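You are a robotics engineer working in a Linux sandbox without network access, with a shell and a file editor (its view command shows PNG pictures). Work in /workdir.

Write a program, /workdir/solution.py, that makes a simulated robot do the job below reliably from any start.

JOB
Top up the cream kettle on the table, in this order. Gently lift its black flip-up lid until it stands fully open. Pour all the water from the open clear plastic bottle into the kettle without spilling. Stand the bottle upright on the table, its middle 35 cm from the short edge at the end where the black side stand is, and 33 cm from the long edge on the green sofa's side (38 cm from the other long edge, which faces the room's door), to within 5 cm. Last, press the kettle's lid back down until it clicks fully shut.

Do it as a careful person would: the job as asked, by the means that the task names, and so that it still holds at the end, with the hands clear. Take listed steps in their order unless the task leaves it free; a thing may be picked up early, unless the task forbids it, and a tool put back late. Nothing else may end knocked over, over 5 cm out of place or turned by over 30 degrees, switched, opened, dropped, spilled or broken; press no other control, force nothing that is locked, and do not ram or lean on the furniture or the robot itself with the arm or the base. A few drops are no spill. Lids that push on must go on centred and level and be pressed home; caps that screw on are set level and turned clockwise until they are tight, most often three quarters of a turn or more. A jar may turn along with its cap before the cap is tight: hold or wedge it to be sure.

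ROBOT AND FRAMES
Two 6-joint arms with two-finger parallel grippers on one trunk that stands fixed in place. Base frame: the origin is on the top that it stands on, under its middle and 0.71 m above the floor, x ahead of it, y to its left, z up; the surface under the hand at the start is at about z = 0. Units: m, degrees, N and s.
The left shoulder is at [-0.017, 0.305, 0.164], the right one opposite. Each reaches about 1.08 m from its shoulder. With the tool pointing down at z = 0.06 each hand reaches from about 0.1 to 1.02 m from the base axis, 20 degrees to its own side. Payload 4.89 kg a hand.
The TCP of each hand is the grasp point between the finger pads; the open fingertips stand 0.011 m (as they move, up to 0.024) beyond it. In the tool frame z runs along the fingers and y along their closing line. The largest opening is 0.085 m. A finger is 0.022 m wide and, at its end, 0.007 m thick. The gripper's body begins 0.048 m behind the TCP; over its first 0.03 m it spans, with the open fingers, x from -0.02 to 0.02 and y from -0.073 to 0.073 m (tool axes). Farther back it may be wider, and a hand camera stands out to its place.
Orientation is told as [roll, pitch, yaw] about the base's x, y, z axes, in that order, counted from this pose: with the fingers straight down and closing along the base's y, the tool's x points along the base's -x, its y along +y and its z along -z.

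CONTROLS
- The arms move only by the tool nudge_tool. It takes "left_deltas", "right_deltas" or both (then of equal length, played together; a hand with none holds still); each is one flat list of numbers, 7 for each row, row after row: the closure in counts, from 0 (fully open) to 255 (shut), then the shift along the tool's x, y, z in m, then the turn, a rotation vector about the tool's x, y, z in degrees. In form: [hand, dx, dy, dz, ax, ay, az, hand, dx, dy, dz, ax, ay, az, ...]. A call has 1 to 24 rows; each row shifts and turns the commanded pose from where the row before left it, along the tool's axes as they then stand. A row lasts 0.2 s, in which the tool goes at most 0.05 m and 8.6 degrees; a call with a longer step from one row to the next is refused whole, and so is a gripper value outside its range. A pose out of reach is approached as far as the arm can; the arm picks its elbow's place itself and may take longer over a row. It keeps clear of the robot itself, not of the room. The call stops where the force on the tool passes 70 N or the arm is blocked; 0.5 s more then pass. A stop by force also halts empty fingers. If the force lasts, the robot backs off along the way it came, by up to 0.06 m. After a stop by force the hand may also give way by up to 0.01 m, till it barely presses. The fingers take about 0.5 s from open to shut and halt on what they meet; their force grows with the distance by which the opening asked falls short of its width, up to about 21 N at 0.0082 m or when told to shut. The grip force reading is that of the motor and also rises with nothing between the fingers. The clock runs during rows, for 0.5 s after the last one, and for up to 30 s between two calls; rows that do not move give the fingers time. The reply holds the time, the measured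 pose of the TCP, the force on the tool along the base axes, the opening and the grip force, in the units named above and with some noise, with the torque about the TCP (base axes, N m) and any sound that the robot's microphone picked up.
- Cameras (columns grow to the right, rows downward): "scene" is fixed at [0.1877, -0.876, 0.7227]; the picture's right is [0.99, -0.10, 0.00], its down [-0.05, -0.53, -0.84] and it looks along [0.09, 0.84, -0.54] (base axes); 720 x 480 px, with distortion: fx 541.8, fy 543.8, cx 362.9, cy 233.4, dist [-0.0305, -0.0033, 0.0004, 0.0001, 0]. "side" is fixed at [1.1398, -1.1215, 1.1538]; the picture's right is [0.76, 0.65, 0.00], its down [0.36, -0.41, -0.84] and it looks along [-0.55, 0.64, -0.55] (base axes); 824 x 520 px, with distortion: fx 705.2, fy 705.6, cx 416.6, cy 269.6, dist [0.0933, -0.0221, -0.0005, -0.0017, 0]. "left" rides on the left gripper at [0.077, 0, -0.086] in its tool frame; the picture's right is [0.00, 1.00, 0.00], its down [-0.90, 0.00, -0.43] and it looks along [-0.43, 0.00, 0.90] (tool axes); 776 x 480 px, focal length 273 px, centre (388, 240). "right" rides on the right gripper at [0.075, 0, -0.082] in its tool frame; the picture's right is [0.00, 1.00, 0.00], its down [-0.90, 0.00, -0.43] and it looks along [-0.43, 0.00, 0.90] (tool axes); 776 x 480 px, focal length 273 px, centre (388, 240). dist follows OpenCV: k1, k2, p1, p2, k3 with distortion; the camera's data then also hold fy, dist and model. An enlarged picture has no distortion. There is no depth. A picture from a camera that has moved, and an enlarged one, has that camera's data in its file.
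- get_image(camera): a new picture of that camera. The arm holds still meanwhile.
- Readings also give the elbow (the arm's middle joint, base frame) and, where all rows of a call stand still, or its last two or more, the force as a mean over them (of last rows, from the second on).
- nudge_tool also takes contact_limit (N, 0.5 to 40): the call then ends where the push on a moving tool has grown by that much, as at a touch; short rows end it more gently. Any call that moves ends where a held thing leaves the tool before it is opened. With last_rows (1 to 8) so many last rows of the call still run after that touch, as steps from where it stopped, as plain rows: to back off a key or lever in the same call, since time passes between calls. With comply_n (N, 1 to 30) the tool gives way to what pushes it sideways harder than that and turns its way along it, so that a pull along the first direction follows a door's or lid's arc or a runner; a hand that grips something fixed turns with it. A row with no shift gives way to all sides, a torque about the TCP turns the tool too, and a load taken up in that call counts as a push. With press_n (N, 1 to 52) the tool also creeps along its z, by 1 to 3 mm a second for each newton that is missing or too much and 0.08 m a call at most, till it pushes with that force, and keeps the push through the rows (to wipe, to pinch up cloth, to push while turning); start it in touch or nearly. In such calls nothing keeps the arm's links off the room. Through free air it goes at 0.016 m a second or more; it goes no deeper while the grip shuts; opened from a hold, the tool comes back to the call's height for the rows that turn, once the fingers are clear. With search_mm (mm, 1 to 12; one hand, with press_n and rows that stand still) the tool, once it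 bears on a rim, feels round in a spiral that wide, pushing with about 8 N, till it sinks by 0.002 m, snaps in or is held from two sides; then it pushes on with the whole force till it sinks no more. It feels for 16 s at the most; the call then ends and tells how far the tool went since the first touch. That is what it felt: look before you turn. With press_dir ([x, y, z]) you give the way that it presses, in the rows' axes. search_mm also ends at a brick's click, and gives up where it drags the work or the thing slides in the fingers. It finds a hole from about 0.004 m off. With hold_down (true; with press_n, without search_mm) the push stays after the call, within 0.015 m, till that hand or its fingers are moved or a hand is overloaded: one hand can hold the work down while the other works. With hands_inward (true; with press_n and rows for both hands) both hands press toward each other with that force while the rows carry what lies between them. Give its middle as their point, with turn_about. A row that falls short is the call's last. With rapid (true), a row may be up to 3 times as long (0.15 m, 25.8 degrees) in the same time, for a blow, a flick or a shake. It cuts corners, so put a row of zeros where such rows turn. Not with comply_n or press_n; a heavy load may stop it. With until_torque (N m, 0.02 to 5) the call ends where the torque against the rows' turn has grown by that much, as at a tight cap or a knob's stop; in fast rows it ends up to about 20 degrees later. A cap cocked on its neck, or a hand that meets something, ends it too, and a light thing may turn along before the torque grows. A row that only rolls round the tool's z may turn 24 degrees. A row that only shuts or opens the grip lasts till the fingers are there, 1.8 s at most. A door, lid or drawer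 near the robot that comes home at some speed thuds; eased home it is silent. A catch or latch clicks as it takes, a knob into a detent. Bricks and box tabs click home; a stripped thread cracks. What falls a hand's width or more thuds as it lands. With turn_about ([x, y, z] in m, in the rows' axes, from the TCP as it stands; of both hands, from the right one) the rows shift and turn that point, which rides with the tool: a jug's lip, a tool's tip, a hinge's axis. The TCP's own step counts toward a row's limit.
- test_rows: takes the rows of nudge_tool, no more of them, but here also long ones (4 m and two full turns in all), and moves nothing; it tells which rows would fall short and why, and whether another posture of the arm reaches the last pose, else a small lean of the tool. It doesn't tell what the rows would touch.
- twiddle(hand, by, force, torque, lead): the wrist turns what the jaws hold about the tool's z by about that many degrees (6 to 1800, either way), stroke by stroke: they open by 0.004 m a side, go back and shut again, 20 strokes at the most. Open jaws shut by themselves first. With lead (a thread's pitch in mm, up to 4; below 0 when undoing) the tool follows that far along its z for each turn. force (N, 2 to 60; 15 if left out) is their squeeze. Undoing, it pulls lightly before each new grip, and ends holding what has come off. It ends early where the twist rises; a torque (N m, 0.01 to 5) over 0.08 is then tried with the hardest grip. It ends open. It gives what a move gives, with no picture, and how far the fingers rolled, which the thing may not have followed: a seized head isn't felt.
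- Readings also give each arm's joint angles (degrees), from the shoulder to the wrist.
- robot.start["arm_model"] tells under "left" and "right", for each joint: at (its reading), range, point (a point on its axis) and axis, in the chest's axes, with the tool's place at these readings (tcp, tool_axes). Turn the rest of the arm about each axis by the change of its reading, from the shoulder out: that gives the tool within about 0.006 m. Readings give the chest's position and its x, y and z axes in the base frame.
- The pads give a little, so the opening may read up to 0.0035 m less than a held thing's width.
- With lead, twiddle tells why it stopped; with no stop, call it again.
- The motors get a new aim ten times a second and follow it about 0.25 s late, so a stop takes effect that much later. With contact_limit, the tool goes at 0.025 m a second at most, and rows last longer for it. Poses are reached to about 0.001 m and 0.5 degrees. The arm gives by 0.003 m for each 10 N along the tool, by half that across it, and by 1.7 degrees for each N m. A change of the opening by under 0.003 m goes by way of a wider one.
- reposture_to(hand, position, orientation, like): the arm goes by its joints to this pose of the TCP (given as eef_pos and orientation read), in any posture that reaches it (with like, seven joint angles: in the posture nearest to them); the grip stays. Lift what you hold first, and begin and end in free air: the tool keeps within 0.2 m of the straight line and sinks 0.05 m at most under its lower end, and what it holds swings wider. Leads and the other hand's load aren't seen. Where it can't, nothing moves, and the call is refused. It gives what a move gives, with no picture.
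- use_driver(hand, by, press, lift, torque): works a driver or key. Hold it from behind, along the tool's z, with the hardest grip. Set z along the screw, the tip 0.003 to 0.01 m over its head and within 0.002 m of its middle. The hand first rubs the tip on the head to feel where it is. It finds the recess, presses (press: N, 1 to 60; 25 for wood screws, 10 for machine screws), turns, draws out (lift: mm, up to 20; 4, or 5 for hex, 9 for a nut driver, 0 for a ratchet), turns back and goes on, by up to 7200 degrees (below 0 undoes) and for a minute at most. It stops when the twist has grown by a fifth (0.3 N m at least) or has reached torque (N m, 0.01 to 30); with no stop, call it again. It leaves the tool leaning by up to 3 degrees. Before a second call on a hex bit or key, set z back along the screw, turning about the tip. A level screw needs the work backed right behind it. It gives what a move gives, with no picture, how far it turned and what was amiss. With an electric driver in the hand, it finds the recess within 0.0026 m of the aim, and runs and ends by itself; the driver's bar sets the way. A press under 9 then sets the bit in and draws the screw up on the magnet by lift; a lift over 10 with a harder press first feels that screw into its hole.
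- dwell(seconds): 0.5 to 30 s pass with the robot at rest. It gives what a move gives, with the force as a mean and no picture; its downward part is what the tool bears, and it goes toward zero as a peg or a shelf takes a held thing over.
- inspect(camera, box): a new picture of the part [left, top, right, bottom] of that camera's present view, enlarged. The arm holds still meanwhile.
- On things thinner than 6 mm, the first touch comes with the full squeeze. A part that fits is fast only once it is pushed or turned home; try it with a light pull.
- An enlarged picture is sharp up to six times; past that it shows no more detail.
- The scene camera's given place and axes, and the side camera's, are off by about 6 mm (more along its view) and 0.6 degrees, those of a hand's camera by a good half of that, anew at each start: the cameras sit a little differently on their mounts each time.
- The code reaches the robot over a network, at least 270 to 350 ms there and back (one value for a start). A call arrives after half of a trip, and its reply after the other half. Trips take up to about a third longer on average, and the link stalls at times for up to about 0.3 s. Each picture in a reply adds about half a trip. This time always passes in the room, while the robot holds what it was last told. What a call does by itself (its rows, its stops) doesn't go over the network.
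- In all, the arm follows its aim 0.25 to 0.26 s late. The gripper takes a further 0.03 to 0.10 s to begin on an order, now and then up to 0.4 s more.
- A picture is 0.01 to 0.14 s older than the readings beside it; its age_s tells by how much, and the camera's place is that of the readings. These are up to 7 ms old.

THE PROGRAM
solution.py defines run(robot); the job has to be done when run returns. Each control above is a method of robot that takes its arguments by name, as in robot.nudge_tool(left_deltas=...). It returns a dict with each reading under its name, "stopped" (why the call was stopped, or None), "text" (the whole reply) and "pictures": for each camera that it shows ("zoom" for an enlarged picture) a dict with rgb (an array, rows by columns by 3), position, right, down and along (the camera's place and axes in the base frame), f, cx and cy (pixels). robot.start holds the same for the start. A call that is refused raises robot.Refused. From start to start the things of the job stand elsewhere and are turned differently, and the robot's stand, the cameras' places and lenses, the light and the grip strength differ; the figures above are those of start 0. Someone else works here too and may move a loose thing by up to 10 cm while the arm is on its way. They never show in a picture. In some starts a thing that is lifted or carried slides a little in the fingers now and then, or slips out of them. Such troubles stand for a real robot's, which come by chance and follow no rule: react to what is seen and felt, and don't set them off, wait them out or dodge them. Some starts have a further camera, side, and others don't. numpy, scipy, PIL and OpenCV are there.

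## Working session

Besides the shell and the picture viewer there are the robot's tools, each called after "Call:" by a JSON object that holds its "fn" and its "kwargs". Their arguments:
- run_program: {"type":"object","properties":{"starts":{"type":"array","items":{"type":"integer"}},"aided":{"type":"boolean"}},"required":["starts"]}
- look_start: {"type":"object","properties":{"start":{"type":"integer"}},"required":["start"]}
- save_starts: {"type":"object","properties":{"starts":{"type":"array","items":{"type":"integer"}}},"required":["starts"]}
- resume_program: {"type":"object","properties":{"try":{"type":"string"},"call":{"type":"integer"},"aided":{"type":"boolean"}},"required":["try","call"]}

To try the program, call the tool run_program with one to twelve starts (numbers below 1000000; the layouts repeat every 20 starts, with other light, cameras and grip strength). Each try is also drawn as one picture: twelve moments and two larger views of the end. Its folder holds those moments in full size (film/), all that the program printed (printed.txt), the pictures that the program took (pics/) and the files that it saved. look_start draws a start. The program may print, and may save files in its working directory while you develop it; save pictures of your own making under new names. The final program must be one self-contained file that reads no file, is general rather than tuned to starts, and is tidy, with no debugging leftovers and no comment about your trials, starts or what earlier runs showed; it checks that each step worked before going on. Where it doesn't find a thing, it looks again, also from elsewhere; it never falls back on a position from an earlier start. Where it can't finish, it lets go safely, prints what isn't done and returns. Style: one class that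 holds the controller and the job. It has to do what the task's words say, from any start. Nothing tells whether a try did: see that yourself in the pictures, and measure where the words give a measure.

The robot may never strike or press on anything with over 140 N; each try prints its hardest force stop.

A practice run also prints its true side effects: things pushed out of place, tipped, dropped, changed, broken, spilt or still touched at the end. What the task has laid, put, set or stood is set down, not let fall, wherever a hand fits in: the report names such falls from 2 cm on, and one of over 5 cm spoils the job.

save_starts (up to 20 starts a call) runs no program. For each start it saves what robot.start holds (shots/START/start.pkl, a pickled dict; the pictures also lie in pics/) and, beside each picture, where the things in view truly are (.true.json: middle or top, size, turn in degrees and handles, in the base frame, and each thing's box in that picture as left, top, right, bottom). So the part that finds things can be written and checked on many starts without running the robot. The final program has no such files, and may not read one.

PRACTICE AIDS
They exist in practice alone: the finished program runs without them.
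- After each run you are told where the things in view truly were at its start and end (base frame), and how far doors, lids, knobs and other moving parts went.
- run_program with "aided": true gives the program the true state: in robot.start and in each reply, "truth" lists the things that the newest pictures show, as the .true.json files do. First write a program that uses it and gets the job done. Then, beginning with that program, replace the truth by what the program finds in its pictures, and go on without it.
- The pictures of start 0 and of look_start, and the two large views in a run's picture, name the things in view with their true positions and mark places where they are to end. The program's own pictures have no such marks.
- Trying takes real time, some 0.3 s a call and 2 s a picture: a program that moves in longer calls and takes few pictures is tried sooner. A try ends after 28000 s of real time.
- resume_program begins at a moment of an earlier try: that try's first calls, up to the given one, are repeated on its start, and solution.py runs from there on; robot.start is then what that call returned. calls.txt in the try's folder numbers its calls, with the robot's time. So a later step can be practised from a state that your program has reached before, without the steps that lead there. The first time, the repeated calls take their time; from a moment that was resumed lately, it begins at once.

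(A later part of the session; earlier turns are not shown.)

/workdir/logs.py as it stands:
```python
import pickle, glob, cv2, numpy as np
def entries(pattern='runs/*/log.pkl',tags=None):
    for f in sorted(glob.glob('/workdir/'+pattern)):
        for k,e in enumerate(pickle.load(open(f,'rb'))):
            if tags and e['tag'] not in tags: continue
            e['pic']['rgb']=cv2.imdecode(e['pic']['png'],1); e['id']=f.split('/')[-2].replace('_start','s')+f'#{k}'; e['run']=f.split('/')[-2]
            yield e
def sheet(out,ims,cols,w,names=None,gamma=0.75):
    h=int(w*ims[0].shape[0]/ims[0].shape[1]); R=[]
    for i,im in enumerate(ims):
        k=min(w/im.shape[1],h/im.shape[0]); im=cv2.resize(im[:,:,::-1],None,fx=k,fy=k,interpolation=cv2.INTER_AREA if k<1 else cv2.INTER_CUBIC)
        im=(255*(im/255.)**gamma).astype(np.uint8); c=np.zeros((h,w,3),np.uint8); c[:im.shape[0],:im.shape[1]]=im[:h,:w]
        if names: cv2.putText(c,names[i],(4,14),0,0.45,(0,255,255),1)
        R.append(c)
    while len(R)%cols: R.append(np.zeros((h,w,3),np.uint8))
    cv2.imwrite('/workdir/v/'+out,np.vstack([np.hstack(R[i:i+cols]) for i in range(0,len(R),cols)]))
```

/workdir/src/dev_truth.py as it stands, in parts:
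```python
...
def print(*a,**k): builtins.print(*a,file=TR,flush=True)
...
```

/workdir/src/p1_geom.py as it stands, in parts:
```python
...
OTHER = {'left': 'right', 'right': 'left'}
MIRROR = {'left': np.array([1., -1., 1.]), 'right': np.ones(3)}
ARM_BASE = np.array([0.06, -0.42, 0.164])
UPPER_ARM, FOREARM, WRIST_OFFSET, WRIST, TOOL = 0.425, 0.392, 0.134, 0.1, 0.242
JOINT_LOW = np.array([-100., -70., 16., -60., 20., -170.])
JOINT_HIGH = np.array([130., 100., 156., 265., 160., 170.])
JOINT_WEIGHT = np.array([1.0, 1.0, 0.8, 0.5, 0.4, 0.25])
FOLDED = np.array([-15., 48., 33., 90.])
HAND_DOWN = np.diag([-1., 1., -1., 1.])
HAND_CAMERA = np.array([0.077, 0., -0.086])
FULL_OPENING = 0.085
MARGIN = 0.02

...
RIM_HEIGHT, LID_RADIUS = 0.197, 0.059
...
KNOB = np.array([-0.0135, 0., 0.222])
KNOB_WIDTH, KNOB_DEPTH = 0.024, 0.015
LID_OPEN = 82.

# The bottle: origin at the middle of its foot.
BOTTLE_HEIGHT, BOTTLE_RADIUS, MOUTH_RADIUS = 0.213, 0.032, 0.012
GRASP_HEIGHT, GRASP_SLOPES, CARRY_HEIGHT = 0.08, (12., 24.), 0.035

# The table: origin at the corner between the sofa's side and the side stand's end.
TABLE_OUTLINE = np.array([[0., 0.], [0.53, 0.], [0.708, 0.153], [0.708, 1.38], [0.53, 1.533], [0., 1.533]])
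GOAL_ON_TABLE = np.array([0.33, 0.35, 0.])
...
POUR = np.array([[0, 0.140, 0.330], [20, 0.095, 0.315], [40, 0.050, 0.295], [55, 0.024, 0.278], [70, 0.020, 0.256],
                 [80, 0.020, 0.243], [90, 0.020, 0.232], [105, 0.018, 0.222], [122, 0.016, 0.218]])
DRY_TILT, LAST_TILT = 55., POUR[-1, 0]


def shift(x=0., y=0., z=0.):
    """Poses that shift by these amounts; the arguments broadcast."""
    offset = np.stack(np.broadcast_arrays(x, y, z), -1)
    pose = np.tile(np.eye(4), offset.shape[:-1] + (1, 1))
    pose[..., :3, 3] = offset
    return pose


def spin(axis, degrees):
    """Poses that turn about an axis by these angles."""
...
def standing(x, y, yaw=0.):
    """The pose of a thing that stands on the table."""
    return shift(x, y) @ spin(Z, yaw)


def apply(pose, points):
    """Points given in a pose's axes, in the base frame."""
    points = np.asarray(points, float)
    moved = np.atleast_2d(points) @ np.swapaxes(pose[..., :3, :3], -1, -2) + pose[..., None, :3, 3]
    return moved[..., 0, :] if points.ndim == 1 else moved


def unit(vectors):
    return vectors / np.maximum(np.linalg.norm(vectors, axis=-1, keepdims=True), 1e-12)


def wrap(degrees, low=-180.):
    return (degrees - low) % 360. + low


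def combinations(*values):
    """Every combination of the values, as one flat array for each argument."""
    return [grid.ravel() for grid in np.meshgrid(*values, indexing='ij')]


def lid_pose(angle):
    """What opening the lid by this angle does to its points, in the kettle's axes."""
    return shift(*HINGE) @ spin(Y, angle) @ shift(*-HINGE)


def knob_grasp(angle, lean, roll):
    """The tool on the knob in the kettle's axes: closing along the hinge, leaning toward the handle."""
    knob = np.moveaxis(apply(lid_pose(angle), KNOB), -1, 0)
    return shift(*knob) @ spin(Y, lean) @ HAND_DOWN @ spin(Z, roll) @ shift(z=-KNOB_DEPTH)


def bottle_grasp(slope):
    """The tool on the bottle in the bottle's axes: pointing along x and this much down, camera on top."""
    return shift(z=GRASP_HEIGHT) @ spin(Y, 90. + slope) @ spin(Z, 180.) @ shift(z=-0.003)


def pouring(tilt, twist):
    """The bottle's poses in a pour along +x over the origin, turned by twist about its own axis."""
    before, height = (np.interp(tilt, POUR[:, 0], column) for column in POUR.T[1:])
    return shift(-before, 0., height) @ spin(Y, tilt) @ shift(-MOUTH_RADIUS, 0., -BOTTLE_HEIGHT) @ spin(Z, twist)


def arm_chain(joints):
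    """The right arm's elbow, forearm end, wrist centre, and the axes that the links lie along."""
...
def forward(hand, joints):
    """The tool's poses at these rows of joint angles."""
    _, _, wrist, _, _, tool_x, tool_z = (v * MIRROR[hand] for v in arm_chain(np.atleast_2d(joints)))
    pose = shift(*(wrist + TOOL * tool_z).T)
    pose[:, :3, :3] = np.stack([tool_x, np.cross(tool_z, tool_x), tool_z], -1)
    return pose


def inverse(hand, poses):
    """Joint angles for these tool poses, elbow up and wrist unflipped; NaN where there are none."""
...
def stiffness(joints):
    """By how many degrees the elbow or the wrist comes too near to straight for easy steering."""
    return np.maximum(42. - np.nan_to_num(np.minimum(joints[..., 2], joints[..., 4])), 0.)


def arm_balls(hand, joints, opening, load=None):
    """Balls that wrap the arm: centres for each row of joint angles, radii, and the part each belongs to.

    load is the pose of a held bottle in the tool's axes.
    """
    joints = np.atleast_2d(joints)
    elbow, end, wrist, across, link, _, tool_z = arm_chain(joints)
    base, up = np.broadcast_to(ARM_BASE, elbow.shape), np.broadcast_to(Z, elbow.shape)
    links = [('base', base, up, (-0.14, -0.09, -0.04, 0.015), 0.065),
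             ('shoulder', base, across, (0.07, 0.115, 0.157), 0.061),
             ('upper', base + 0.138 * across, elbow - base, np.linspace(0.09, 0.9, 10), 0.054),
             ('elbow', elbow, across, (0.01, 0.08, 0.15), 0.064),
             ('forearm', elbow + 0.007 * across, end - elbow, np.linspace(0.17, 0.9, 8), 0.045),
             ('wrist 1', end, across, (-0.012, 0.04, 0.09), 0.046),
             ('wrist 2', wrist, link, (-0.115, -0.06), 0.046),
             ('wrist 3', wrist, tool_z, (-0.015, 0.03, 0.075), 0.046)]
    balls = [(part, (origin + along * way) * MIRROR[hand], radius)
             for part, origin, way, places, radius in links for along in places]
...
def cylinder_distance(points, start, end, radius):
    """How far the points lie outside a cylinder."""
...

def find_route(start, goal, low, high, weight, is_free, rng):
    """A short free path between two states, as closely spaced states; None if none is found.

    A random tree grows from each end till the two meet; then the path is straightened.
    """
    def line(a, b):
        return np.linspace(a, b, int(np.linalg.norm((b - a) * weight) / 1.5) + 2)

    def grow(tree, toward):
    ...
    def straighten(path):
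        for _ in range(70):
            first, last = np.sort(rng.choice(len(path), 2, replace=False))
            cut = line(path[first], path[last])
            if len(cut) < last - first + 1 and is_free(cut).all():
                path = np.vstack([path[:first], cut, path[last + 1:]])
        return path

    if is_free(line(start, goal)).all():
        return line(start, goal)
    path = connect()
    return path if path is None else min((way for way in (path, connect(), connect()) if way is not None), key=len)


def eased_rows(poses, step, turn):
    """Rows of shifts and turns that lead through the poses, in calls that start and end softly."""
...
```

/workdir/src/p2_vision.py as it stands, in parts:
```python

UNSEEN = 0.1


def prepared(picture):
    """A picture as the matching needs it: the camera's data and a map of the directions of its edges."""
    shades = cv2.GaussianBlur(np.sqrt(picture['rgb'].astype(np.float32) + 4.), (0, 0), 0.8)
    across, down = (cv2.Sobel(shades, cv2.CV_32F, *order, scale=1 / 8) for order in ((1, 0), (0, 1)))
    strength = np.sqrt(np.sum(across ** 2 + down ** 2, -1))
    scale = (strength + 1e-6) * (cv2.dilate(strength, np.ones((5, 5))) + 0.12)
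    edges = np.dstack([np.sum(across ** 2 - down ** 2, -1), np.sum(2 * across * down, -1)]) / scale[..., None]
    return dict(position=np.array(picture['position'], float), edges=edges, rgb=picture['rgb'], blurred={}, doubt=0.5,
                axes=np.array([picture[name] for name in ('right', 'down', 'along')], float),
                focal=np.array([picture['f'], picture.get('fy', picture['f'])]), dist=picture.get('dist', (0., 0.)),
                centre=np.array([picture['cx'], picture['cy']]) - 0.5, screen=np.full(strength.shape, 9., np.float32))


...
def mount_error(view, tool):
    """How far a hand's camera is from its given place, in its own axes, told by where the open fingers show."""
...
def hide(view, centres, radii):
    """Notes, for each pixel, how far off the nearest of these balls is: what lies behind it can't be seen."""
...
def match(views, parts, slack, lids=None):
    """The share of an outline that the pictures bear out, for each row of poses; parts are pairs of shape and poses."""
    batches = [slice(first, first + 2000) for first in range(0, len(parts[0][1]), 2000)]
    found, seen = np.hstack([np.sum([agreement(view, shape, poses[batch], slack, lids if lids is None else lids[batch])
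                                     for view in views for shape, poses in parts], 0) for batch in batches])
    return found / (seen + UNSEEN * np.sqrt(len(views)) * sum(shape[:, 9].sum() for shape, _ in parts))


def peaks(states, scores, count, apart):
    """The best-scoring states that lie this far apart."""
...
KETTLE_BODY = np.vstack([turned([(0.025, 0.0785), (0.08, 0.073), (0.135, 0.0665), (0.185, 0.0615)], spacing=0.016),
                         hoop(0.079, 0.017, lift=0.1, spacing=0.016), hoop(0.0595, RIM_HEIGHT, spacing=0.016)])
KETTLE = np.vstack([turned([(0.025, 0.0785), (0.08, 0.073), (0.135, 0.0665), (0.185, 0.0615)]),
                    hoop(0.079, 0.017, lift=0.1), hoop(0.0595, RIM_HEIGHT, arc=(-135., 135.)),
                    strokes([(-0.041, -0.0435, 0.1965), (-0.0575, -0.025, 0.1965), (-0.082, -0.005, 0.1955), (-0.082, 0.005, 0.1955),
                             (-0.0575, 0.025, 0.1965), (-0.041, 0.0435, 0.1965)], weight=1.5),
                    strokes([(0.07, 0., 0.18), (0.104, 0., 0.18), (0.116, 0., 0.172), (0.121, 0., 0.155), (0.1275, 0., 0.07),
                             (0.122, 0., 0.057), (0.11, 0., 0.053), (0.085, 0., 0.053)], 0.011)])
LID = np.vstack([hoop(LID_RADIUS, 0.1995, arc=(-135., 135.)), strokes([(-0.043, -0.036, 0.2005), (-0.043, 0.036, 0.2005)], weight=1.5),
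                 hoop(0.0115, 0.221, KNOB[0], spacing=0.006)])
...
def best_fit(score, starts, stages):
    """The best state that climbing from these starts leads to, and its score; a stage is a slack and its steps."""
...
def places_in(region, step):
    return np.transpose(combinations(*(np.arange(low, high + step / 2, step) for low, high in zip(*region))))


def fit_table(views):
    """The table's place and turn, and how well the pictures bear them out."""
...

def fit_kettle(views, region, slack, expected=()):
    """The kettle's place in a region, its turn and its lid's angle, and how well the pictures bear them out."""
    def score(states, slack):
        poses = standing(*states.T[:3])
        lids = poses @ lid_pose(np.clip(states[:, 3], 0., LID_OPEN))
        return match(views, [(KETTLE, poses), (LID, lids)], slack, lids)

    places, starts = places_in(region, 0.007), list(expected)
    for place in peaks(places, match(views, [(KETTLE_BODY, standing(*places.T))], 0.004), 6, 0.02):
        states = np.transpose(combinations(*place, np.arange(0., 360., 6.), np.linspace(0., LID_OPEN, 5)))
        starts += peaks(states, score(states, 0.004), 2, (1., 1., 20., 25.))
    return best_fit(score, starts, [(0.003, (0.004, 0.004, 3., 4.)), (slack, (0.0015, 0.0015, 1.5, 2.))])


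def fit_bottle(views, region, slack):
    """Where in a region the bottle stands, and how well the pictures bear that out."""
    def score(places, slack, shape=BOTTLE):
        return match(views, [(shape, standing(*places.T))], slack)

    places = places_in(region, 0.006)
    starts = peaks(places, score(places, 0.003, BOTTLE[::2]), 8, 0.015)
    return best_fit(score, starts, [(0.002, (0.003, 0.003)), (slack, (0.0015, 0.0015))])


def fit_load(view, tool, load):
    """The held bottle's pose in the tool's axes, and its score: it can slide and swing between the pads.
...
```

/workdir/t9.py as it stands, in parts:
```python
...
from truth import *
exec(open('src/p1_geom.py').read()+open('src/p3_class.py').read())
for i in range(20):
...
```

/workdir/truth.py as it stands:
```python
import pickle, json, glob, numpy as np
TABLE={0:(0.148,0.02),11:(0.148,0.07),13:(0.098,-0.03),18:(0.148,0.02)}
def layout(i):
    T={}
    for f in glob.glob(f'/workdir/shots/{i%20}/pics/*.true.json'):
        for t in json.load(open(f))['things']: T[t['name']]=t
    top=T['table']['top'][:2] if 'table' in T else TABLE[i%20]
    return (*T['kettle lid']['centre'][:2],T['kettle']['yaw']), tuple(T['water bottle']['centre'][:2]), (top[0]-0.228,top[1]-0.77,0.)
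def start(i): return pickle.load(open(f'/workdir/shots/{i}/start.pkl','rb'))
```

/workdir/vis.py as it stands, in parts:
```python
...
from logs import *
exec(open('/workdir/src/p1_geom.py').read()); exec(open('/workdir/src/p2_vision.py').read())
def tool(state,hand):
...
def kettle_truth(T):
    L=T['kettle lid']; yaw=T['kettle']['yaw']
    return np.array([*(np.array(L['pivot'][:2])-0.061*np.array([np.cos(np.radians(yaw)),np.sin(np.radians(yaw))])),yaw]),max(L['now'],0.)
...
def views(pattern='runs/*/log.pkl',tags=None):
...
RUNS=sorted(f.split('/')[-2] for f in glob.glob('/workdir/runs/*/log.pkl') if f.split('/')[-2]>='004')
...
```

```bash
cd /workdir && cat > t15.py <<'E'
from vis import *
import vis
np.set_printoptions(precision=2,suppress=True,linewidth=200)
rng=np.random.default_rng(0); R={}
for r in RUNS[int(sys.argv[1])::2][2:]:
  for n,e in enumerate(views(f'runs/{r}/log.pkl',('kettle','bottle'))):
    v=e['v']; k,a=kettle_truth(e['T']); b=np.array(e['T']['water bottle']['centre'][:2])
    w=e['tag'][0]+('W' if any(l is not None for l in e['load'].values()) else '')
    if w=='k' and n%2: continue
    ang=rng.uniform(0,6.28); d=np.array([np.cos(ang),np.sin(ang)]); row=[]
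    for U in(.1,.25):
        vis.UNSEEN=U
        if w=='b':
            row+=[fit_bottle([v],(b-.015,b+.015),.0008)[1]]
            for D,h in((.06,.025),(.25,.15)): f,s=fit_bottle([v],(b+D*d-h,b+D*d+h),.0008); row+=[s if np.linalg.norm(f-b)>.01 else np.nan]
        else:
            p=k[:2]; row+=[fit_kettle([v],(p-.01,p+.01),.0008,[(*k,a)])[1]]
            for D,h in((.06,.025),(.25,.15)): f,s=fit_kettle([v],(p+D*d-h,p+D*d+h),.0008); row+=[s if np.linalg.norm(f[:2]-p)>.01 else np.nan]
    R.setdefault(w,[]).append(row)
for w,A in R.items():
    A=np.array(A); print(w,len(A))
    for U,c in((.1,0),(.25,3)): print('  ',U,'true',np.sort(A[:,c])[:5],'near false',-np.sort(-A[:,c+1])[:4],'wide false',-np.sort(-A[:,c+2])[:4])
E
export OMP_NUM_THREADS=1; (timeout 570 python3 t15.py 0 > o0.txt 2>&1 & timeout 570 python3 t15.py 1 > o1.txt 2>&1; wait); cat o0.txt o1.txt
```

```text
k 25
   0.1 true [0.5  0.52 0.53 0.54 0.54] near false [0.26 0.22 0.21 0.21] wide false [0.29 0.27 0.26 0.26]
   0.25 true [0.4  0.43 0.43 0.43 0.43] near false [0.17 0.17 0.17 0.16] wide false [0.19 0.18 0.18 0.18]
b 39
   0.1 true [0.44 0.45 0.46 0.46 0.46] near false [0.25 0.24 0.24 0.23] wide false [0.29 0.25 0.24 0.24]
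   0.25 true [0.36 0.37 0.38 0.39 0.39] near false [0.2  0.2  0.2  0.19] wide false [0.19 0.18 0.17 0.17]
kW 24
   0.1 true [0.18 0.41 0.43 0.43 0.43] near false [0.21 0.19 0.19 0.16] wide false [0.32 0.3  0.24 0.24]
   0.25 true [0.08 0.33 0.34 0.35 0.35] near false [0.17 0.15 0.13 0.13] wide false [0.23 0.18 0.17 0.17]
k 21
   0.1 true [0.48 0.49 0.49 0.51 0.53] near false [0.3  0.17 0.17 0.17] wide false [0.27 0.27 0.26 0.26]
   0.25 true [0.38 0.39 0.4  0.41 0.43] near false [0.14 0.13 0.13 0.13] wide false [0.21 0.2  0.2  0.2 ]
b 28
   0.1 true [0.45 0.46 0.47 0.5  0.51] near false [0.24 0.22 0.22 0.19] wide false [0.27 0.22 0.22 0.22]
   0.25 true [0.37 0.38 0.39 0.41 0.42] near false [0.2  0.18 0.18 0.16] wide false [0.18 0.17 0.17 0.17]
kW 26
   0.1 true [0.34 0.35 0.35 0.38 0.39] near false [0.24 0.23 0.23 0.19] wide false [0.26 0.26 0.26 0.25]
   0.25 true [0.28 0.28 0.29 0.31 0.31] near false [0.2  0.19 0.19 0.17] wide false [0.2  0.19 0.18 0.18]
```

```bash
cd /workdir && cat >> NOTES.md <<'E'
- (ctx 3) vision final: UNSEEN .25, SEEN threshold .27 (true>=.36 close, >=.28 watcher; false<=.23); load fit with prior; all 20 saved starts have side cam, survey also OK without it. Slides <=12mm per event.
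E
python3 - <<'E'
s=open('src/p2_vision.py').read()
s=s.replace("\nUNSEEN = 0.1\n","",1).replace("UNSEEN * np","0.25 * np")
s=s.replace('''def prepared(picture):
    """A picture as the matching needs it: the camera's data and a map of the directions of its edges."""''','''def prepared(picture, doubt=0.5):
    """A picture as the matching needs it: the camera's data, their doubt in pixels, and the directions of its edges."""''').replace("blurred={}, doubt=0.5,","blurred={}, doubt=doubt,")
a=s.index('def fit_kettle('); b=s.index('def fit_bottle(')
s=s[:a]+'''def fit_kettle(views, region, slack, expected):
    """The kettle's place in a region, its turn and its lid's angle, and how well the pictures bear them out."""
    def score(states, slack):
        poses, angles = standing(*states.T[:3]), np.clip(states[:, 3], 0., LID_OPEN)
        lids = poses @ lid_pose(angles)
        return match(views, [(KETTLE, poses), (LID, lids)], slack, lids) - 0.0005 * np.abs(angles - expected[3])

    places, starts = places_in(region, 0.007), [expected]
    for place in peaks(places, match(views, [(KETTLE_BODY, standing(*places.T))], 0.004), 6, 0.02):
        states = np.transpose(combinations(*place, np.arange(0., 360., 6.), np.linspace(0., LID_OPEN, 5)))
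        starts += peaks(states, score(states, 0.004), 2, (1., 1., 20., 25.))
    return best_fit(score, starts, [(0.003, (0.004, 0.004, 3., 4.)), (slack, (0.0015, 0.0015, 1.5, 2.))])


'''+s[b:]
open('src/p2_vision.py','w').write(s)

s=open('src/p1_geom.py').read()
s=s.replace('''def shift(x=0.''','''def require(condition, trouble):
    """Ends the present step with this trouble unless the condition holds."""
    if not condition:
        raise RuntimeError(trouble)


def shift(x=0.''')
s=s.replace('''DRY_TILT, LAST_TILT = 55., POUR[-1, 0]
''','''DRY_TILT, LAST_TILT = 55., POUR[-1, 0]

# The share of a thing's outline that pictures have to bear out for it to count as seen.
SEEN = 0.27
''')
a=s.index('def find_route('); b=s.index('    def line(a, b):')
s=s[:a]+'''def find_route(start, goal, low, high, weight, gaps, rng):
    """A short free path between two states, as closely spaced states; None if none is found.

    A random tree grows from each end till the two meet; then the path is straightened.
    Only near an end that is itself tight may the gap be less than the margin.
    """
    ends = np.array([start, goal])
    least = np.array([gaps(end[None])[0] for end in ends]) - 0.002

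    def is_free(states):
        return gaps(states) > np.minimum((least + 0.0004 * cdist(states * weight, ends * weight)).min(1), MARGIN + 0.005)

'''+s[b:]
s=s.replace('''    if is_free(line(start, goal)).all():
        return line''','''    if least[0] < -0.03 or least[1] < 0.:
        return None
    if is_free(line(start, goal)).all():
        return line''')
open('src/p1_geom.py','w').write(s)
E
cat > src/p3_class.py <<'E'


class KettleJob:
    """Drives the two arms, keeps what is known of the room, and does the job."""

    def __init__(self, robot):
        self.robot = robot
        self.state = robot.start
        self.cameras = list(robot.start['pictures'])
        self.rng = np.random.default_rng(0)
        self.opening = dict.fromkeys(OTHER, FULL_OPENING)
        self.aim = {hand: self.pose(hand) for hand in OTHER}
        self.mount = dict.fromkeys(OTHER)
        self.load = dict.fromkeys(OTHER)
        self.table = self.kettle = self.bottle = self.taken_from = None
        self.lid = self.tare = self.full_weight = 0.
        self.opened = self.poured = self.clicked = self.shut = self.cleared = False
        self.setbacks = 0

    # ---- Readings and moves

    def pose(self, hand):
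        pose = shift(*self.state[hand + '_eef_pos'])
        pose[:3, :3] = Rotation.from_euler('xyz', self.state[hand + '_orientation'], degrees=True).as_matrix()
        return pose @ HAND_DOWN

    def joints(self, hand):
        return np.delete(self.state[hand + '_joint angles'], 2)

    def width(self, hand):
        return self.state[hand + '_width']

    def nudge(self, hand, rows, **options):
        """Plays rows of shifts and turns with the present grip; tells whether the call was stopped."""
        closure = round(255 * (1 - self.opening[hand] / FULL_OPENING))
        flat = [float(value) for row in rows for value in (closure, *row)]
        self.state = self.robot.nudge_tool(**{hand + '_deltas': flat}, **options)
        self.clicked |= any('heard' in line and 'click' in line for line in self.state['text'].splitlines())
        return bool(self.state['stopped'])

    def grip(self, hand, opening):
        """Asks for this opening and gives the width that the fingers come to."""
        self.opening[hand] = opening
        self.nudge(hand, np.zeros((3, 6)))
        return self.width(hand)

    def glide(self, hand, poses, step=0.03, turn=6., touching=False, **options):
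        """Leads the tool through the poses; tells whether it was stopped on the way.

        While it touches something the arm gives a little, so the way then starts at the last aim.
        """
        start = self.aim[hand] if touching else self.pose(hand)
        poses = np.concatenate([[start], np.reshape(poses, (-1, 4, 4))])
        for rows in eased_rows(poses, step, turn):
            if self.nudge(hand, rows, **options):
                self.aim[hand] = self.pose(hand)
                return True
        self.aim[hand] = poses[-1]
        return False

    def move(self, hand, poses, **pace):
        """A glide through free air, which has to arrive."""
        require(not self.glide(hand, poses, **pace), f'the {hand} hand was stopped: {self.state["stopped"]}')
        require(np.linalg.norm((self.pose(hand) - self.aim[hand])[:3, 3]) < 0.015, f'the {hand} hand did not arrive')

    def weight(self, hand):
        """What the resting hand bears."""
        self.state = self.robot.dwell(seconds=1.5)
        return self.tare - self.state[hand + '_mean force'][2]

    # ---- Keeping clear

    def obstacles(self, laden=False):
        """Cylinders round the things that are known, by name; the bottle is none to the arm that carries it."""
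        things = {'mast': [((-0.02, -0.015, 0.), (-0.02, -0.015, 0.1), 0.075),
                           ((-0.03, -0.015, 0.1), (-0.2, -0.015, 0.85), 0.022),
                           ((-0.16, -0.015, 0.76), (-0.16, -0.015, 0.95), 0.1)]}
        if self.table is not None:
            table, kettle = standing(*self.table), standing(*self.kettle)
            lid = kettle @ lid_pose(self.lid)
            things['sundries'] = [(apply(table, (0., y, 0.04)), apply(table, (0.55, y, 0.04)), 0.1) for y in (-0.12, -0.26, 1.46)]
            things['kettle'] = [(apply(kettle, a), apply(kettle, b), radius) for a, b, radius in KETTLE_BULK]
            things['lid'] = [(apply(lid, a), apply(lid, b), radius) for a, b, radius in LID_BULK]
        if self.bottle is not None and not laden:
            things['bottle'] = [((*self.bottle, low), (*self.bottle, high), radius) for low, high, radius in BOTTLE_BULK]
        return things

    def swing_range(self, hand, things):
        """How far the first joint can turn each way before the shoulder, which sticks out low, meets something."""
        limits = []
        for end in (JOINT_LOW[0], JOINT_HIGH[0]):
            angles = np.linspace(self.joints(hand)[0], end, 80)
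            shoulder = (ARM_BASE + apply(spin(Z, angles), SHOULDER_END * Y)) * MIRROR[hand]
            gaps = np.min([cylinder_distance(shoulder, *cylinder) for name in ('kettle', 'lid', 'bottle')
                           for cylinder in things.get(name, ())] + [np.ones(80)], 0) - SHOULDER_RADIUS
            blocked = np.flatnonzero((np.diff(gaps) < 0.) & (gaps[1:] < 0.007))
            limits.append(angles[blocked[0]] if len(blocked) else end)
        return limits[0] - 0.5, limits[1] + 0.5

    def clearance(self, hand, joints, touch=(), load=None, other=None, opening=FULL_OPENING):
        """The least gap round the arm for each row of joint angles; -1 where a row is out of reach.

        touch names what the hand itself may come near; other are postures of the other arm, if not its present one.
        """
        joints = np.asarray(joints)
        things = self.obstacles(laden=load is not None)
        low, high = self.swing_range(hand, things)
        valid = (joints[..., 0] >= low) & (joints[..., 0] <= high)
        far = OTHER[hand]
        far_centres, far_radii, _ = arm_balls(far, self.joints(far) if other is None else other, FULL_OPENING, self.load[far])
        far_radii = np.tile(far_radii, len(far_centres))
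        found = []
        for chunk in np.array_split(joints[valid], valid.sum() * len(far_centres) // 1500 + 1):
            centres, radii, parts = arm_balls(hand, chunk, opening, load)
            among = lambda *names: np.isin(parts, names)
            gap = np.where(among('base', 'load'), 1., centres[..., 2])
            for name, cylinders in things.items():
                checked = ~among('base', 'shoulder', 'hand') if name in touch else ~among('base', 'shoulder')
                for cylinder in cylinders:
                    gap = np.where(checked, np.minimum(gap, cylinder_distance(centres, *cylinder)), gap)
            to_other = cdist(centres.reshape(-1, 3), far_centres.reshape(-1, 3)) - far_radii - 0.02
            least = (np.minimum(gap, to_other.min(1).reshape(gap.shape)) - radii).min(1)
            for outer, inner in ((among('wrist 2', 'wrist 3', 'hand', 'load'), among('base', 'shoulder', 'upper')),
                                 (among('hand', 'load'), among('elbow', 'forearm', 'wrist 1'))):
                apart = np.linalg.norm(centres[:, outer, None] - centres[:, None, inner], axis=-1)
                least = np.minimum(least, (apart - radii[outer, None] - radii[inner]).min((1, 2)))
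            _, _, wrist, across, *_ = arm_chain(chunk)
            ahead = np.sum((wrist - ARM_BASE) * np.cross(across, Z), -1)
            found.append(np.minimum(least, ahead - 0.07))
        gaps = np.full(valid.shape, -1.)
        gaps[valid] = np.concatenate(found)
        return gaps

    def judge(self, hand, poses, **setting):
        """Joint angles and least gap for each row of poses; a row that the arm can't run smoothly gets -1."""
        joints = inverse(hand, poses)
        joints[~(np.abs(np.diff(joints, axis=-2)) < 70.).all((-1, -2))] = np.nan
        return joints, self.clearance(hand, joints, **setting).min(-1)

    def free_part(self, hand, poses, gap, **setting):
        """These poses up to the first that leaves less than the gap; the very first one always counts."""
        free = self.clearance(hand, inverse(hand, poses[1:]), **setting) > gap
        return poses[:1 + np.cumprod(free).sum()]

    def folded(self, hand):
        """The posture that keeps an arm high and out of the way without swinging its shoulder."""
        joints = self.joints(hand)
        return np.array([joints[0], *FOLDED, np.clip(joints[5], -160., 160.)])

    def travel(self, hand, goals):
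        """Takes the empty hand to the first of these postures that it finds a way to; tells whether there was one."""
        for goal in np.reshape(goals, (-1, 6))[:4]:
            if np.abs(goal - self.joints(hand)).max() < 1.:
                return True
            path = find_route(self.joints(hand), goal, JOINT_LOW, JOINT_HIGH, JOINT_WEIGHT,
                              lambda joints: self.clearance(hand, joints), self.rng)
            if path is not None:
                self.move(hand, forward(hand, path[1:]), step=0.035, turn=7.5)
                return True
        return False

    def fold(self, hand):
        """Takes an arm out of the way: up, and if the other arm is there, also aside."""
        postures = self.folded(hand) + np.outer((0., -20., 20., -40.), np.eye(6)[0])
        require(self.travel(hand, postures), f'there is no free way to fold the {hand} arm')

    def back_off(self, hand, distance):
        """Opens the fingers and draws the hand back along them, as far as the way is free."""
        self.grip(hand, FULL_OPENING)
        poses = self.pose(hand) @ shift(z=np.linspace(0., -distance, 13))
        self.move(hand, self.free_part(hand, poses, 0.002, touch=('bottle', 'kettle', 'lid')), step=0.015)

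    # ---- Choosing how to reach

    def effort(self, hand, joints):
        """How far these postures are from the arm's present one."""
        return np.nan_to_num(np.linalg.norm((joints - self.joints(hand)) * JOINT_WEIGHT, axis=-1), nan=1e3)

    def viewpoints(self, hand, target, other):
        """Postures from which the hand's camera sees a point past these postures of the other arm, the handiest first.

        After setbacks chance has a say, so that the next look is from elsewhere.
        """
        distance, slant, side, roll = combinations((0.3, 0.4), (20., 35., 50.), np.arange(0, 360, 30), np.arange(0, 360, 30))
        poses = (shift(*target) @ spin(Z, side) @ spin(Y, slant) @ shift(z=distance) @ HAND_DOWN @ spin(Z, roll)
                 @ spin(Y, 12.) @ shift(*-HAND_CAMERA))
        joints = inverse(hand, poses)
        gaps = self.clearance(hand, joints, other=other)
        sight = np.asarray(target) + np.linspace(0.2, 1., 12)[:, None, None] * (apply(poses, HAND_CAMERA) - target)
        centres, radii, _ = arm_balls(OTHER[hand], other, FULL_OPENING)
        past = [(cdist(sight.reshape(-1, 3), arm) - radii).min(1).reshape(12, -1).min(0) for arm in centres]
        cost = (self.effort(hand, joints) + 0.5 * slant + 200 * distance - 1500 * np.minimum(gaps, 0.04)
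                - 2500 * np.minimum(past, 0.07).mean(0) + self.rng.uniform(0., 60. * min(self.setbacks, 2), len(gaps)))
        return joints[[i for i in np.argsort(cost) if gaps[i] > MARGIN]]

    def plan_lid(self):
        """Ways to swing the lid by its knob, the best first: hand, leans at shut and at open, and roll."""
        angles = np.array([0., 0., 20., 40., 60., LID_OPEN, LID_OPEN])
        backs = shift(z=[-0.09, 0., 0., 0., 0., 0., -0.09])
        ways = []
        for hand in OTHER:
            for rank, leans in enumerate(((0., 45.), (0., 30.), (15., 50.), (-15., 20.), (0., 15.), (-25., 10.))):
                for roll in (0., 180.):
                    poses = self.knob_pose((hand, leans, roll), angles) @ backs
                    joints, gap = self.judge(hand, poses, touch=('lid', 'kettle'), other=self.folded(OTHER[hand]), opening=0.05)
                    if gap > MARGIN / 2:
                        effort = self.effort(hand, joints[-1 if self.lid > LID_OPEN / 2 else 0])
                        ways.append((25 * rank + 0.2 * effort - 4000 * min(gap, 0.035), hand, leans, roll))
        return [way[1:] for way in sorted(ways)]

    def plan_stand(self, hand, place, grasp):
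        """Ways to take or leave the bottle at a place, the best first: cost and heading."""
        headings = np.arange(0., 360., 7.5)
        tool = (standing(*place, headings) @ grasp)[:, None]
        other = self.folded(OTHER[hand])
        kept, self.bottle = self.bottle, place
        joints, empty = self.judge(hand, tool @ shift(z=[-0.12, -0.06, 0.]), touch=('bottle',), other=other)
        self.bottle = kept
        _, laden = self.judge(hand, shift(z=[0., CARRY_HEIGHT]) @ tool, load=np.linalg.inv(grasp), other=other)
        gaps = np.minimum(empty, laden + 0.007)
        cost = 2000 * np.maximum(0.035 - gaps, 0.) + stiffness(joints).max(-1) + 0.1 * np.abs(headings - 180.)
        return [(cost[i], headings[i]) for i in np.argsort(cost) if gaps[i] > 0.6 * MARGIN]

    def plan_carry(self, hand, goal):
        """The upright bottle's poses on a free way to a goal, low where there is room; or None."""
        grasp = np.linalg.inv(self.load[hand])

        def poses(states):
            return shift(*states.T[:3]) @ spin(Z, states.T[3])

        def gaps(states):
            joints = inverse(hand, poses(states) @ grasp)
            joints[1:][~(np.abs(np.diff(joints, axis=0)) < 20.).all(1)] = np.nan
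            return self.clearance(hand, joints, load=self.load[hand])

        ends = [np.array([*pose[:2, 3], max(pose[2, 3], CARRY_HEIGHT), wrap(np.degrees(np.arctan2(pose[1, 0], pose[0, 0])), 0.)])
                for pose in (self.pose(hand) @ self.load[hand], goal)]
        low, high = (0.1, max(self.table[1] + 0.1, -0.7), CARRY_HEIGHT, 0.), (self.table[0] + 0.68, 0.5, 0.3, 360.)
        path = find_route(*ends, low, high, np.array([150., 150., 250., 0.4]), gaps, self.rng)
        return None if path is None else poses(path)

    def pour_poses(self, heading, twist, tilt):
        """The bottle's poses in a pour along a heading, over the part of the kettle's mouth that the lid leaves free."""
        return standing(*apply(standing(*self.kettle), -0.003 * X)[:2], heading) @ pouring(tilt, twist)

    def plan_pour(self, hand, grasp):
        """Ways to pour with a grasp, the best first: cost and the bottle's pose at each degree of tilt.

        Heading and twist may change by a notch from one tilt to the next; the heading only before water runs.
        """
        notches = np.arange(0., 360., 15.)
        setting = dict(load=np.linalg.inv(grasp), other=self.folded(OTHER[hand]), opening=2 * BOTTLE_RADIUS)
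        joints = inverse(hand, self.pour_poses(notches[:, None, None], notches[:, None], POUR[:, 0]) @ grasp)
        gaps = self.clearance(hand, joints, **setting)
        cost = 1500 * np.maximum(0.018 - gaps, 0.) + 0.3 * stiffness(joints) + 3 * np.cos(np.radians(notches[:, None])) ** 2
        cost[gaps < 0.55 * MARGIN] = np.inf
        total, choices = cost[..., 0], []
        if self.load[hand] is not None:
            total = total + 0.25 * self.effort(hand, joints[:, :, 0])
        for level in range(1, len(POUR)):
            steps = [(a, b) for a in (0, -1, 1) for b in (0, -1, 1) if a == 0 or POUR[level, 0] <= DRY_TILT]
            totals = []
            for step in steps:
                jump = np.abs(np.roll(joints[:, :, level - 1], step, (0, 1)) - joints[:, :, level]).max(-1)
                totals.append(np.roll(total, step, (0, 1)) + 5 * np.abs(step).sum() + np.where(jump < 60., 0.05 * jump, np.inf))
            total = np.min(totals, 0) + cost[..., level]
            choices.append(np.array(steps)[np.argmin(totals, 0)])
        ways, tilts = [], np.arange(LAST_TILT + 1)
        for end in np.argsort(total, None)[:12]:
            if np.isfinite(total.flat[end]):
                cells = [np.array(np.unravel_index(end, total.shape))]
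                for choice in reversed(choices):
                    cells.insert(0, cells[0] - choice[tuple(cells[0] % len(notches))])
                poses = self.pour_poses(*(np.interp(tilts, POUR[:, 0], 15. * angles) for angles in np.transpose(cells)), tilts)
                if self.judge(hand, poses @ grasp, **setting)[1] > 0.45 * MARGIN:
                    ways.append((total.flat[end], poses))
        return ways

    def choose_grasp(self, places, pours=None):
        """The best hand and slope that serve at all these places, and for pouring if its costs are given; or None."""
        ways = []
        for hand in OTHER:
            for slope in GRASP_SLOPES:
                if pours is None or (hand, slope) in pours:
                    stands = [self.plan_stand(hand, place, bottle_grasp(slope)) for place in places]
                    if all(stands):
                        cost = sum(way[0][0] for way in stands) + (pours[hand, slope] if pours else 0.)
                        ways.append((cost + slope, hand, slope))
        return min(ways)[1:] if ways else None

    def goal(self):
        return apply(standing(*self.table), GOAL_ON_TABLE)[:2]

    def spare_places(self):
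        """Places on the table where the bottle could change hands, those between the arms first."""
        places = np.transpose(combinations((0.42, 0.34, 0.5), (-0.1, 0., -0.2, 0.1, -0.3, 0.2, -0.4)))
        return [place for place in sorted(places, key=lambda place: abs(place[1] + 0.08) + abs(place[0] - 0.42))
                if np.linalg.norm(place - self.kettle[:2]) > 0.22 and place[0] < self.table[0] + 0.63]
E
cat > src/p4_look.py <<'E'

    # ---- Looking

    def picture(self, camera):
        self.state = self.robot.get_image(camera=camera)
        return self.state['pictures'][camera]

    def view(self, camera, picture=None, screened=True):
        """A picture made ready for matching: a hand's camera at its true place, and what the arms hide left out."""
        view = prepared(picture or self.picture(camera), 0.5 if camera in OTHER else 2.)
        if camera in OTHER:
            if self.mount[camera] is None and self.width(camera) > FULL_OPENING - 0.001:
                self.mount[camera] = mount_error(view, self.pose(camera))
            if self.mount[camera] is not None:
                view['position'] += self.mount[camera] @ view['axes']
        for hand in OTHER if screened else ():
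            centres, radii, _ = arm_balls(hand, self.joints(hand), self.width(hand), self.load[hand])
            hide(view, centres[0], radii)
        return view

    def turn_wrist(self, hand, lean, turn):
        """Points the hand forward by lean and sideways by turn, as far as there is room; the arm stays where it is."""
        start = self.pose(hand) @ shift(z=-TOOL)
        goal = spin(Z, turn) @ spin(Y, lean) @ HAND_DOWN
        change = Rotation.from_matrix(start[:3, :3].T @ goal[:3, :3]).as_rotvec(degrees=True)
        poses = start @ spin(unit(change), np.linspace(0., np.linalg.norm(change), 16)) @ shift(z=TOOL)
        high = np.cumprod(poses[:, 2, 3] >= min(poses[0, 2, 3], 0.36)).sum()
        self.move(hand, self.free_part(hand, poses[:high], MARGIN))

    def survey(self):
        """Finds the table, the kettle and the bottle. Only the wrists turn for it: a shoulder could hit what is not yet found."""
        earlier = [self.view(camera, picture) for camera, picture in self.state['pictures'].items()]
        for attempt, (lean, turn) in enumerate(((32., 0.), (0., 60.), (-25., 0.), (0., -60.), (15., 0.))):
            for hand in OTHER:
                self.turn_wrist(hand, lean, turn)
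            latest = [self.view(camera) for camera in self.cameras]
            views, earlier = earlier + latest, latest
            table, table_score = fit_table(views)
            top = table[:2] + 0.04, table[:2] + TABLE_OUTLINE.max(0) - 0.04
            kettle, kettle_score = fit_kettle(views, top, 0.0015, (*np.mean(top, 0), 0., self.lid))
            bottle, bottle_score = fit_bottle(views, top, 0.0015)
            if min(table_score - 0.06, kettle_score - 0.06, bottle_score) > SEEN - 0.015 * attempt:
                self.table, self.bottle = table, bottle
                return self.note_kettle(kettle)
        raise RuntimeError('the table, the kettle and the bottle were not all found')

    def note_kettle(self, found):
        """Takes a fit over; a lid that looks nearly open or nearly shut is taken to be at that stop."""
        self.kettle = found[:3]
        self.lid = LID_OPEN if found[3] > LID_OPEN - 8. else 0. if found[3] < 4. else found[3]

    def sight_kettle(self, hand, reach):
        """The kettle's place, turn and lid angle as a hand's camera sees them round its last place; or None."""
        region = self.kettle[:2] - reach, self.kettle[:2] + reach
        found, score = fit_kettle([self.view(hand)], region, 0.0008, (*self.kettle, self.lid))
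        return found if score > SEEN else None

    def see_kettle(self, hand, reach=0.02):
        """Looks for the kettle round its last place; tells whether it is there."""
        found = self.sight_kettle(hand, reach)
        if found is not None:
            self.note_kettle(found)
        return found is not None

    def watch_kettle(self, hand):
        """Makes sure that the kettle is not seen to have moved; tells whether it is seen at all."""
        found = self.sight_kettle(hand, 0.12)
        require(found is None or np.linalg.norm(found[:2] - self.kettle[:2]) < 0.012, 'the kettle has been moved')
        return found is not None

    def see_bottle(self, hand, reach=0.02):
        """Looks for the standing bottle round its last place; tells whether it is there."""
        place, score = fit_bottle([self.view(hand)], (self.bottle - reach, self.bottle + reach), 0.0008)
        if score > SEEN:
            self.bottle = place
        return score > SEEN

    def see_load(self, hand):
        """Looks how the bottle sits in the fingers; tells whether it still does."""
        view = self.view(hand, screened=False)
        view['screen'][GRIPPER_ROW:] = 0.
        load, score = fit_load(view, self.pose(hand), self.load[hand])
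        held = abs(self.width(hand) - GRIPPED_WIDTH) < 0.008 and score > 0.6 * SEEN
        if held:
            self.load[hand] = load
        return held

    def search(self, see, target):
        """Looks for a thing round a point: from where the hands are, then from other sides, then all over the table."""
        hands = sorted(OTHER, key=lambda hand: np.linalg.norm(self.pose(hand)[:3, 3] - target))
        if any(see(hand, 0.13) for hand in hands):
            return
        for hand in 2 * hands:
            self.fold(OTHER[hand])
            if self.travel(hand, self.viewpoints(hand, target, self.joints(OTHER[hand]))) and see(hand, 0.13):
                return
        for hand in hands:
            self.fold(hand)
        self.survey()

    def find_kettle(self):
        self.search(self.see_kettle, (*self.kettle[:2], RIM_HEIGHT))

    def find_bottle(self):
        self.search(self.see_bottle, (*self.bottle, BOTTLE_HEIGHT / 2))
E
cat > src/p5_job.py <<'E'

    # ---- The lid

    def knob_pose(self, way, angle):
        _, leans, roll = way
        return standing(*self.kettle) @ knob_grasp(angle, np.interp(angle, (0., LID_OPEN), leans), roll)

    def has_knob(self, hand):
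        return abs(self.width(hand) - KNOB_WIDTH) < 0.0025

    def take_knob(self):
        """Pinches the lid's knob, looking at it again at each stage of the approach; gives the way that it took."""
        for way in self.plan_lid()[:3]:
            hand = way[0]
            self.fold(OTHER[hand])
            if self.travel(hand, inverse(hand, self.knob_pose(way, self.lid) @ shift(z=-0.09))):
                break
        else:
            raise RuntimeError('neither hand has a free way to the lid')
        for back, opening, leeway in ((0.035, FULL_OPENING, 0.02), (0., 0.05, 0.008)):
            expected = self.knob_pose(way, self.lid)
            seen = self.see_kettle(hand)
            change = (self.knob_pose(way, self.lid) - expected)[:3]
            require(seen and np.linalg.norm(change[:, 3]) < leeway and np.linalg.norm(change[:, :3]) < 0.25,
                    'the knob is not where it was')
            self.opening[hand] = opening
            self.move(hand, self.knob_pose(way, self.lid) @ shift(z=-back), step=0.012)
        self.move(hand, self.aim[hand])
        self.grip(hand, KNOB_WIDTH - 0.0035)
        require(self.has_knob(hand), 'the fingers missed the knob')
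        return way

    def swing_lid(self, way, angles):
        """Leads the pinched knob through these angles, giving way to what pushes across its arc."""
        hand, give, at = way[0], np.zeros(3), self.lid
        for angle in angles:
            path = self.knob_pose(way, np.linspace(at, angle, 8)[1:])
            stopped = self.glide(hand, shift(*give) @ path, step=0.004, turn=3., touching=True)
            require(not stopped and self.has_knob(hand), 'the knob left the fingers')
            at, self.lid = angle, float(np.clip(angle, 0., LID_OPEN))
            force = np.array(self.state[hand + '_force'])
            require(np.linalg.norm(force) < 25., 'the lid does not follow')
            along = unit((self.knob_pose(way, angle + 1.) - path[-1])[:3, 3])
            give = np.clip(give + 0.0002 * (force - (force @ along) * along), -0.006, 0.006)

    def open_lid(self):
        """Lifts the lid by its knob up to its stop, and sees that it stays there."""
        way = self.take_knob()
        self.swing_lid(way, [angle for angle in (8., 22., 36., 50., 64., 76., LID_OPEN + 2.) if angle > self.lid])
        self.back_off(way[0], 0.07)
        require(self.see_kettle(way[0]) and self.lid == LID_OPEN, 'the lid does not stand open')
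        self.opened = True

    def shut_lid(self):
        """Leads the lid down by its knob, presses it home with the fingertips, and sees that it stays shut."""
        way = self.take_knob()
        hand, self.clicked = way[0], False
        self.swing_lid(way, [angle for angle in (68., 54., 40., 26., 12., 4., -1.) if angle < self.lid])
        self.grip(hand, 0.05)
        pinch = self.knob_pose(way, 0.)
        self.move(hand, shift(z=0.03) @ pinch, step=0.012)
        self.grip(hand, 0.)
        touched = self.glide(hand, shift(z=0.008) @ pinch, step=0.001, contact_limit=8.)
        home = touched and self.pose(hand)[2, 3] - pinch[2, 3] < 0.018
        self.move(hand, shift(z=0.09) @ pinch, step=0.015)
        self.grip(hand, FULL_OPENING)
        require((self.clicked or home) and self.see_kettle(hand) and self.lid == 0., 'the lid did not click shut')
        self.shut = True

    # ---- The bottle

    def take_bottle(self, hand, slope):
        """Comes down before the bottle, grips it and lifts it, looking at it again at each stage of the approach."""
        grasp = bottle_grasp(slope)
        self.fold(OTHER[hand])
        for _, heading in self.plan_stand(hand, self.bottle, grasp)[:4]:
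            above = shift(z=np.linspace(0., 0.16, 9)) @ standing(*self.bottle, heading) @ grasp @ shift(z=-0.12)
            if self.travel(hand, inverse(hand, self.free_part(hand, above, 0.6 * MARGIN)[-1])):
                break
        else:
            raise RuntimeError(f'the {hand} hand has no free way to the bottle')
        for back, step in ((0.12, 0.02), (0.06, 0.012), (0., 0.012)):
            expected = self.bottle
            require(self.see_bottle(hand) and np.linalg.norm(self.bottle - expected) < 0.012, 'the bottle is not where it was')
            self.move(hand, standing(*self.bottle, heading) @ grasp @ shift(z=-back), step=step)
        self.move(hand, self.aim[hand])
        self.tare -= self.weight(hand)
        self.grip(hand, 2 * BOTTLE_RADIUS + 0.008)
        require(abs(self.grip(hand, 0.) - GRIPPED_WIDTH) < 0.008, 'the fingers missed the bottle')
        self.load[hand], self.taken_from, self.bottle = np.linalg.inv(grasp), self.bottle, None
        self.move(hand, shift(z=CARRY_HEIGHT) @ self.aim[hand], step=0.008)
        require(self.see_load(hand), 'the bottle did not come up with the hand')

    def fetch_bottle(self, choose):
        """Takes the bottle with the hand and slope that choose gives for its place; gives that hand.

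        If there is none, the bottle is first moved to a spare place for which there is one.
        """
        if not choose(self.bottle):
            places = [place for place in self.spare_places() if choose(place) and self.choose_grasp([self.bottle, place])]
            require(places, 'neither hand can take the bottle where it has to go')
            hand, slope = self.choose_grasp([self.bottle, places[0]])
            self.take_bottle(hand, slope)
            self.stand_bottle(hand, places)
        way = choose(self.bottle)
        require(way, 'neither hand can take the bottle')
        self.take_bottle(*way)
        return way[0]

    def lead(self, hand, poses, **pace):
        """Leads the held bottle through these poses, allowing for how it sits in the fingers now."""
        require(self.see_load(hand), 'the bottle has slipped')
        tool = poses @ np.linalg.inv(self.load[hand])
        require(self.judge(hand, tool, load=self.load[hand], opening=2 * BOTTLE_RADIUS)[1] > 0.,
                'the bottle has slid so that its way is no longer free')
        self.move(hand, tool, **pace)

    def carry(self, hand, poses, watcher=None):
        """Carries the upright bottle through these poses, with a look at it, and at the kettle if watched, every so often."""
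        for leg in np.array_split(poses, len(poses) // 22 + 1):
            if watcher:
                self.watch_kettle(watcher)
            self.lead(hand, leg, step=0.022, turn=5.)

    def stand_bottle(self, hand, places):
        """Carries the held bottle to the first of these places that it has a way to, sets it down and sees it stand."""
        poses = (standing(*place, heading) for place in places
                 for _, heading in self.plan_stand(hand, place, np.linalg.inv(self.load[hand]))[:3])
        for pose in poses:
            path = self.plan_carry(hand, pose)
            if path is not None:
                break
        else:
            raise RuntimeError('there is no free way to set the bottle down')
        self.carry(hand, path)
        self.lead(hand, shift(z=[CARRY_HEIGHT, 0.014]) @ pose, step=0.006, turn=3.)
        below = shift(z=-0.02) @ pose @ np.linalg.inv(self.load[hand])
        require(self.glide(hand, below, step=0.0012, contact_limit=2.5), 'the bottle did not meet the table')
        self.release(hand)
        require(self.see_bottle(hand), 'the bottle is not seen to stand where it was set down')

    def release(self, hand):
        """Eases the fingers off the bottle and draws them away."""
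        self.bottle, self.load[hand] = (self.pose(hand) @ self.load[hand])[:2, 3], None
        self.grip(hand, 2 * BOTTLE_RADIUS + 0.006)
        self.back_off(hand, 0.12)

    def pour(self, hand):
        """Empties the held bottle into the kettle while the other hand's camera watches, and brings it upright again."""
        watcher = OTHER[hand]
        for _, poses in self.plan_pour(hand, np.linalg.inv(self.load[hand]))[:4]:
            path = self.plan_carry(hand, poses[0])
            if path is not None:
                break
        else:
            raise RuntimeError('there is no free way to pour')
        postures = inverse(hand, np.concatenate([path[::6], poses[::15], poses[-1:]]) @ np.linalg.inv(self.load[hand]))
        self.travel(watcher, self.viewpoints(watcher, (*self.kettle[:2], RIM_HEIGHT), postures))
        self.carry(hand, path, watcher)
        require(self.watch_kettle(watcher) or self.watch_kettle(hand), 'the kettle is not seen under the bottle')
        self.full_weight, tilt = max(self.full_weight, self.weight(hand)), 0
        try:
            for further in (30, DRY_TILT, 75, 85, 95, 105, LAST_TILT):
                if tilt == DRY_TILT:
                    self.watch_kettle(watcher)
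                turn = 3. if tilt < DRY_TILT else 1.2
                self.lead(hand, poses[tilt:further + 1], step=0.005 * turn, turn=turn)
                tilt = further
                weight = self.weight(hand) if tilt > DRY_TILT else None
            for _ in range(4):
                before, weight = weight, self.weight(hand)
                if weight > before - 0.15:
                    break
            self.see_load(hand)
        finally:
            self.move(hand, poses[tilt::-1] @ np.linalg.inv(self.load[hand]), step=0.02, turn=4.)
        require(self.weight(hand) < max(self.full_weight - 0.4, 0.5), 'the bottle has not become lighter')
        self.poured = True
        self.fold(watcher)

    def empty_bottle(self):
        """Takes the bottle, pours it out and stands it down, at its goal if the same hand can reach that."""
        pours = {(hand, slope): ways[0][0] for hand in OTHER for slope in GRASP_SLOPES
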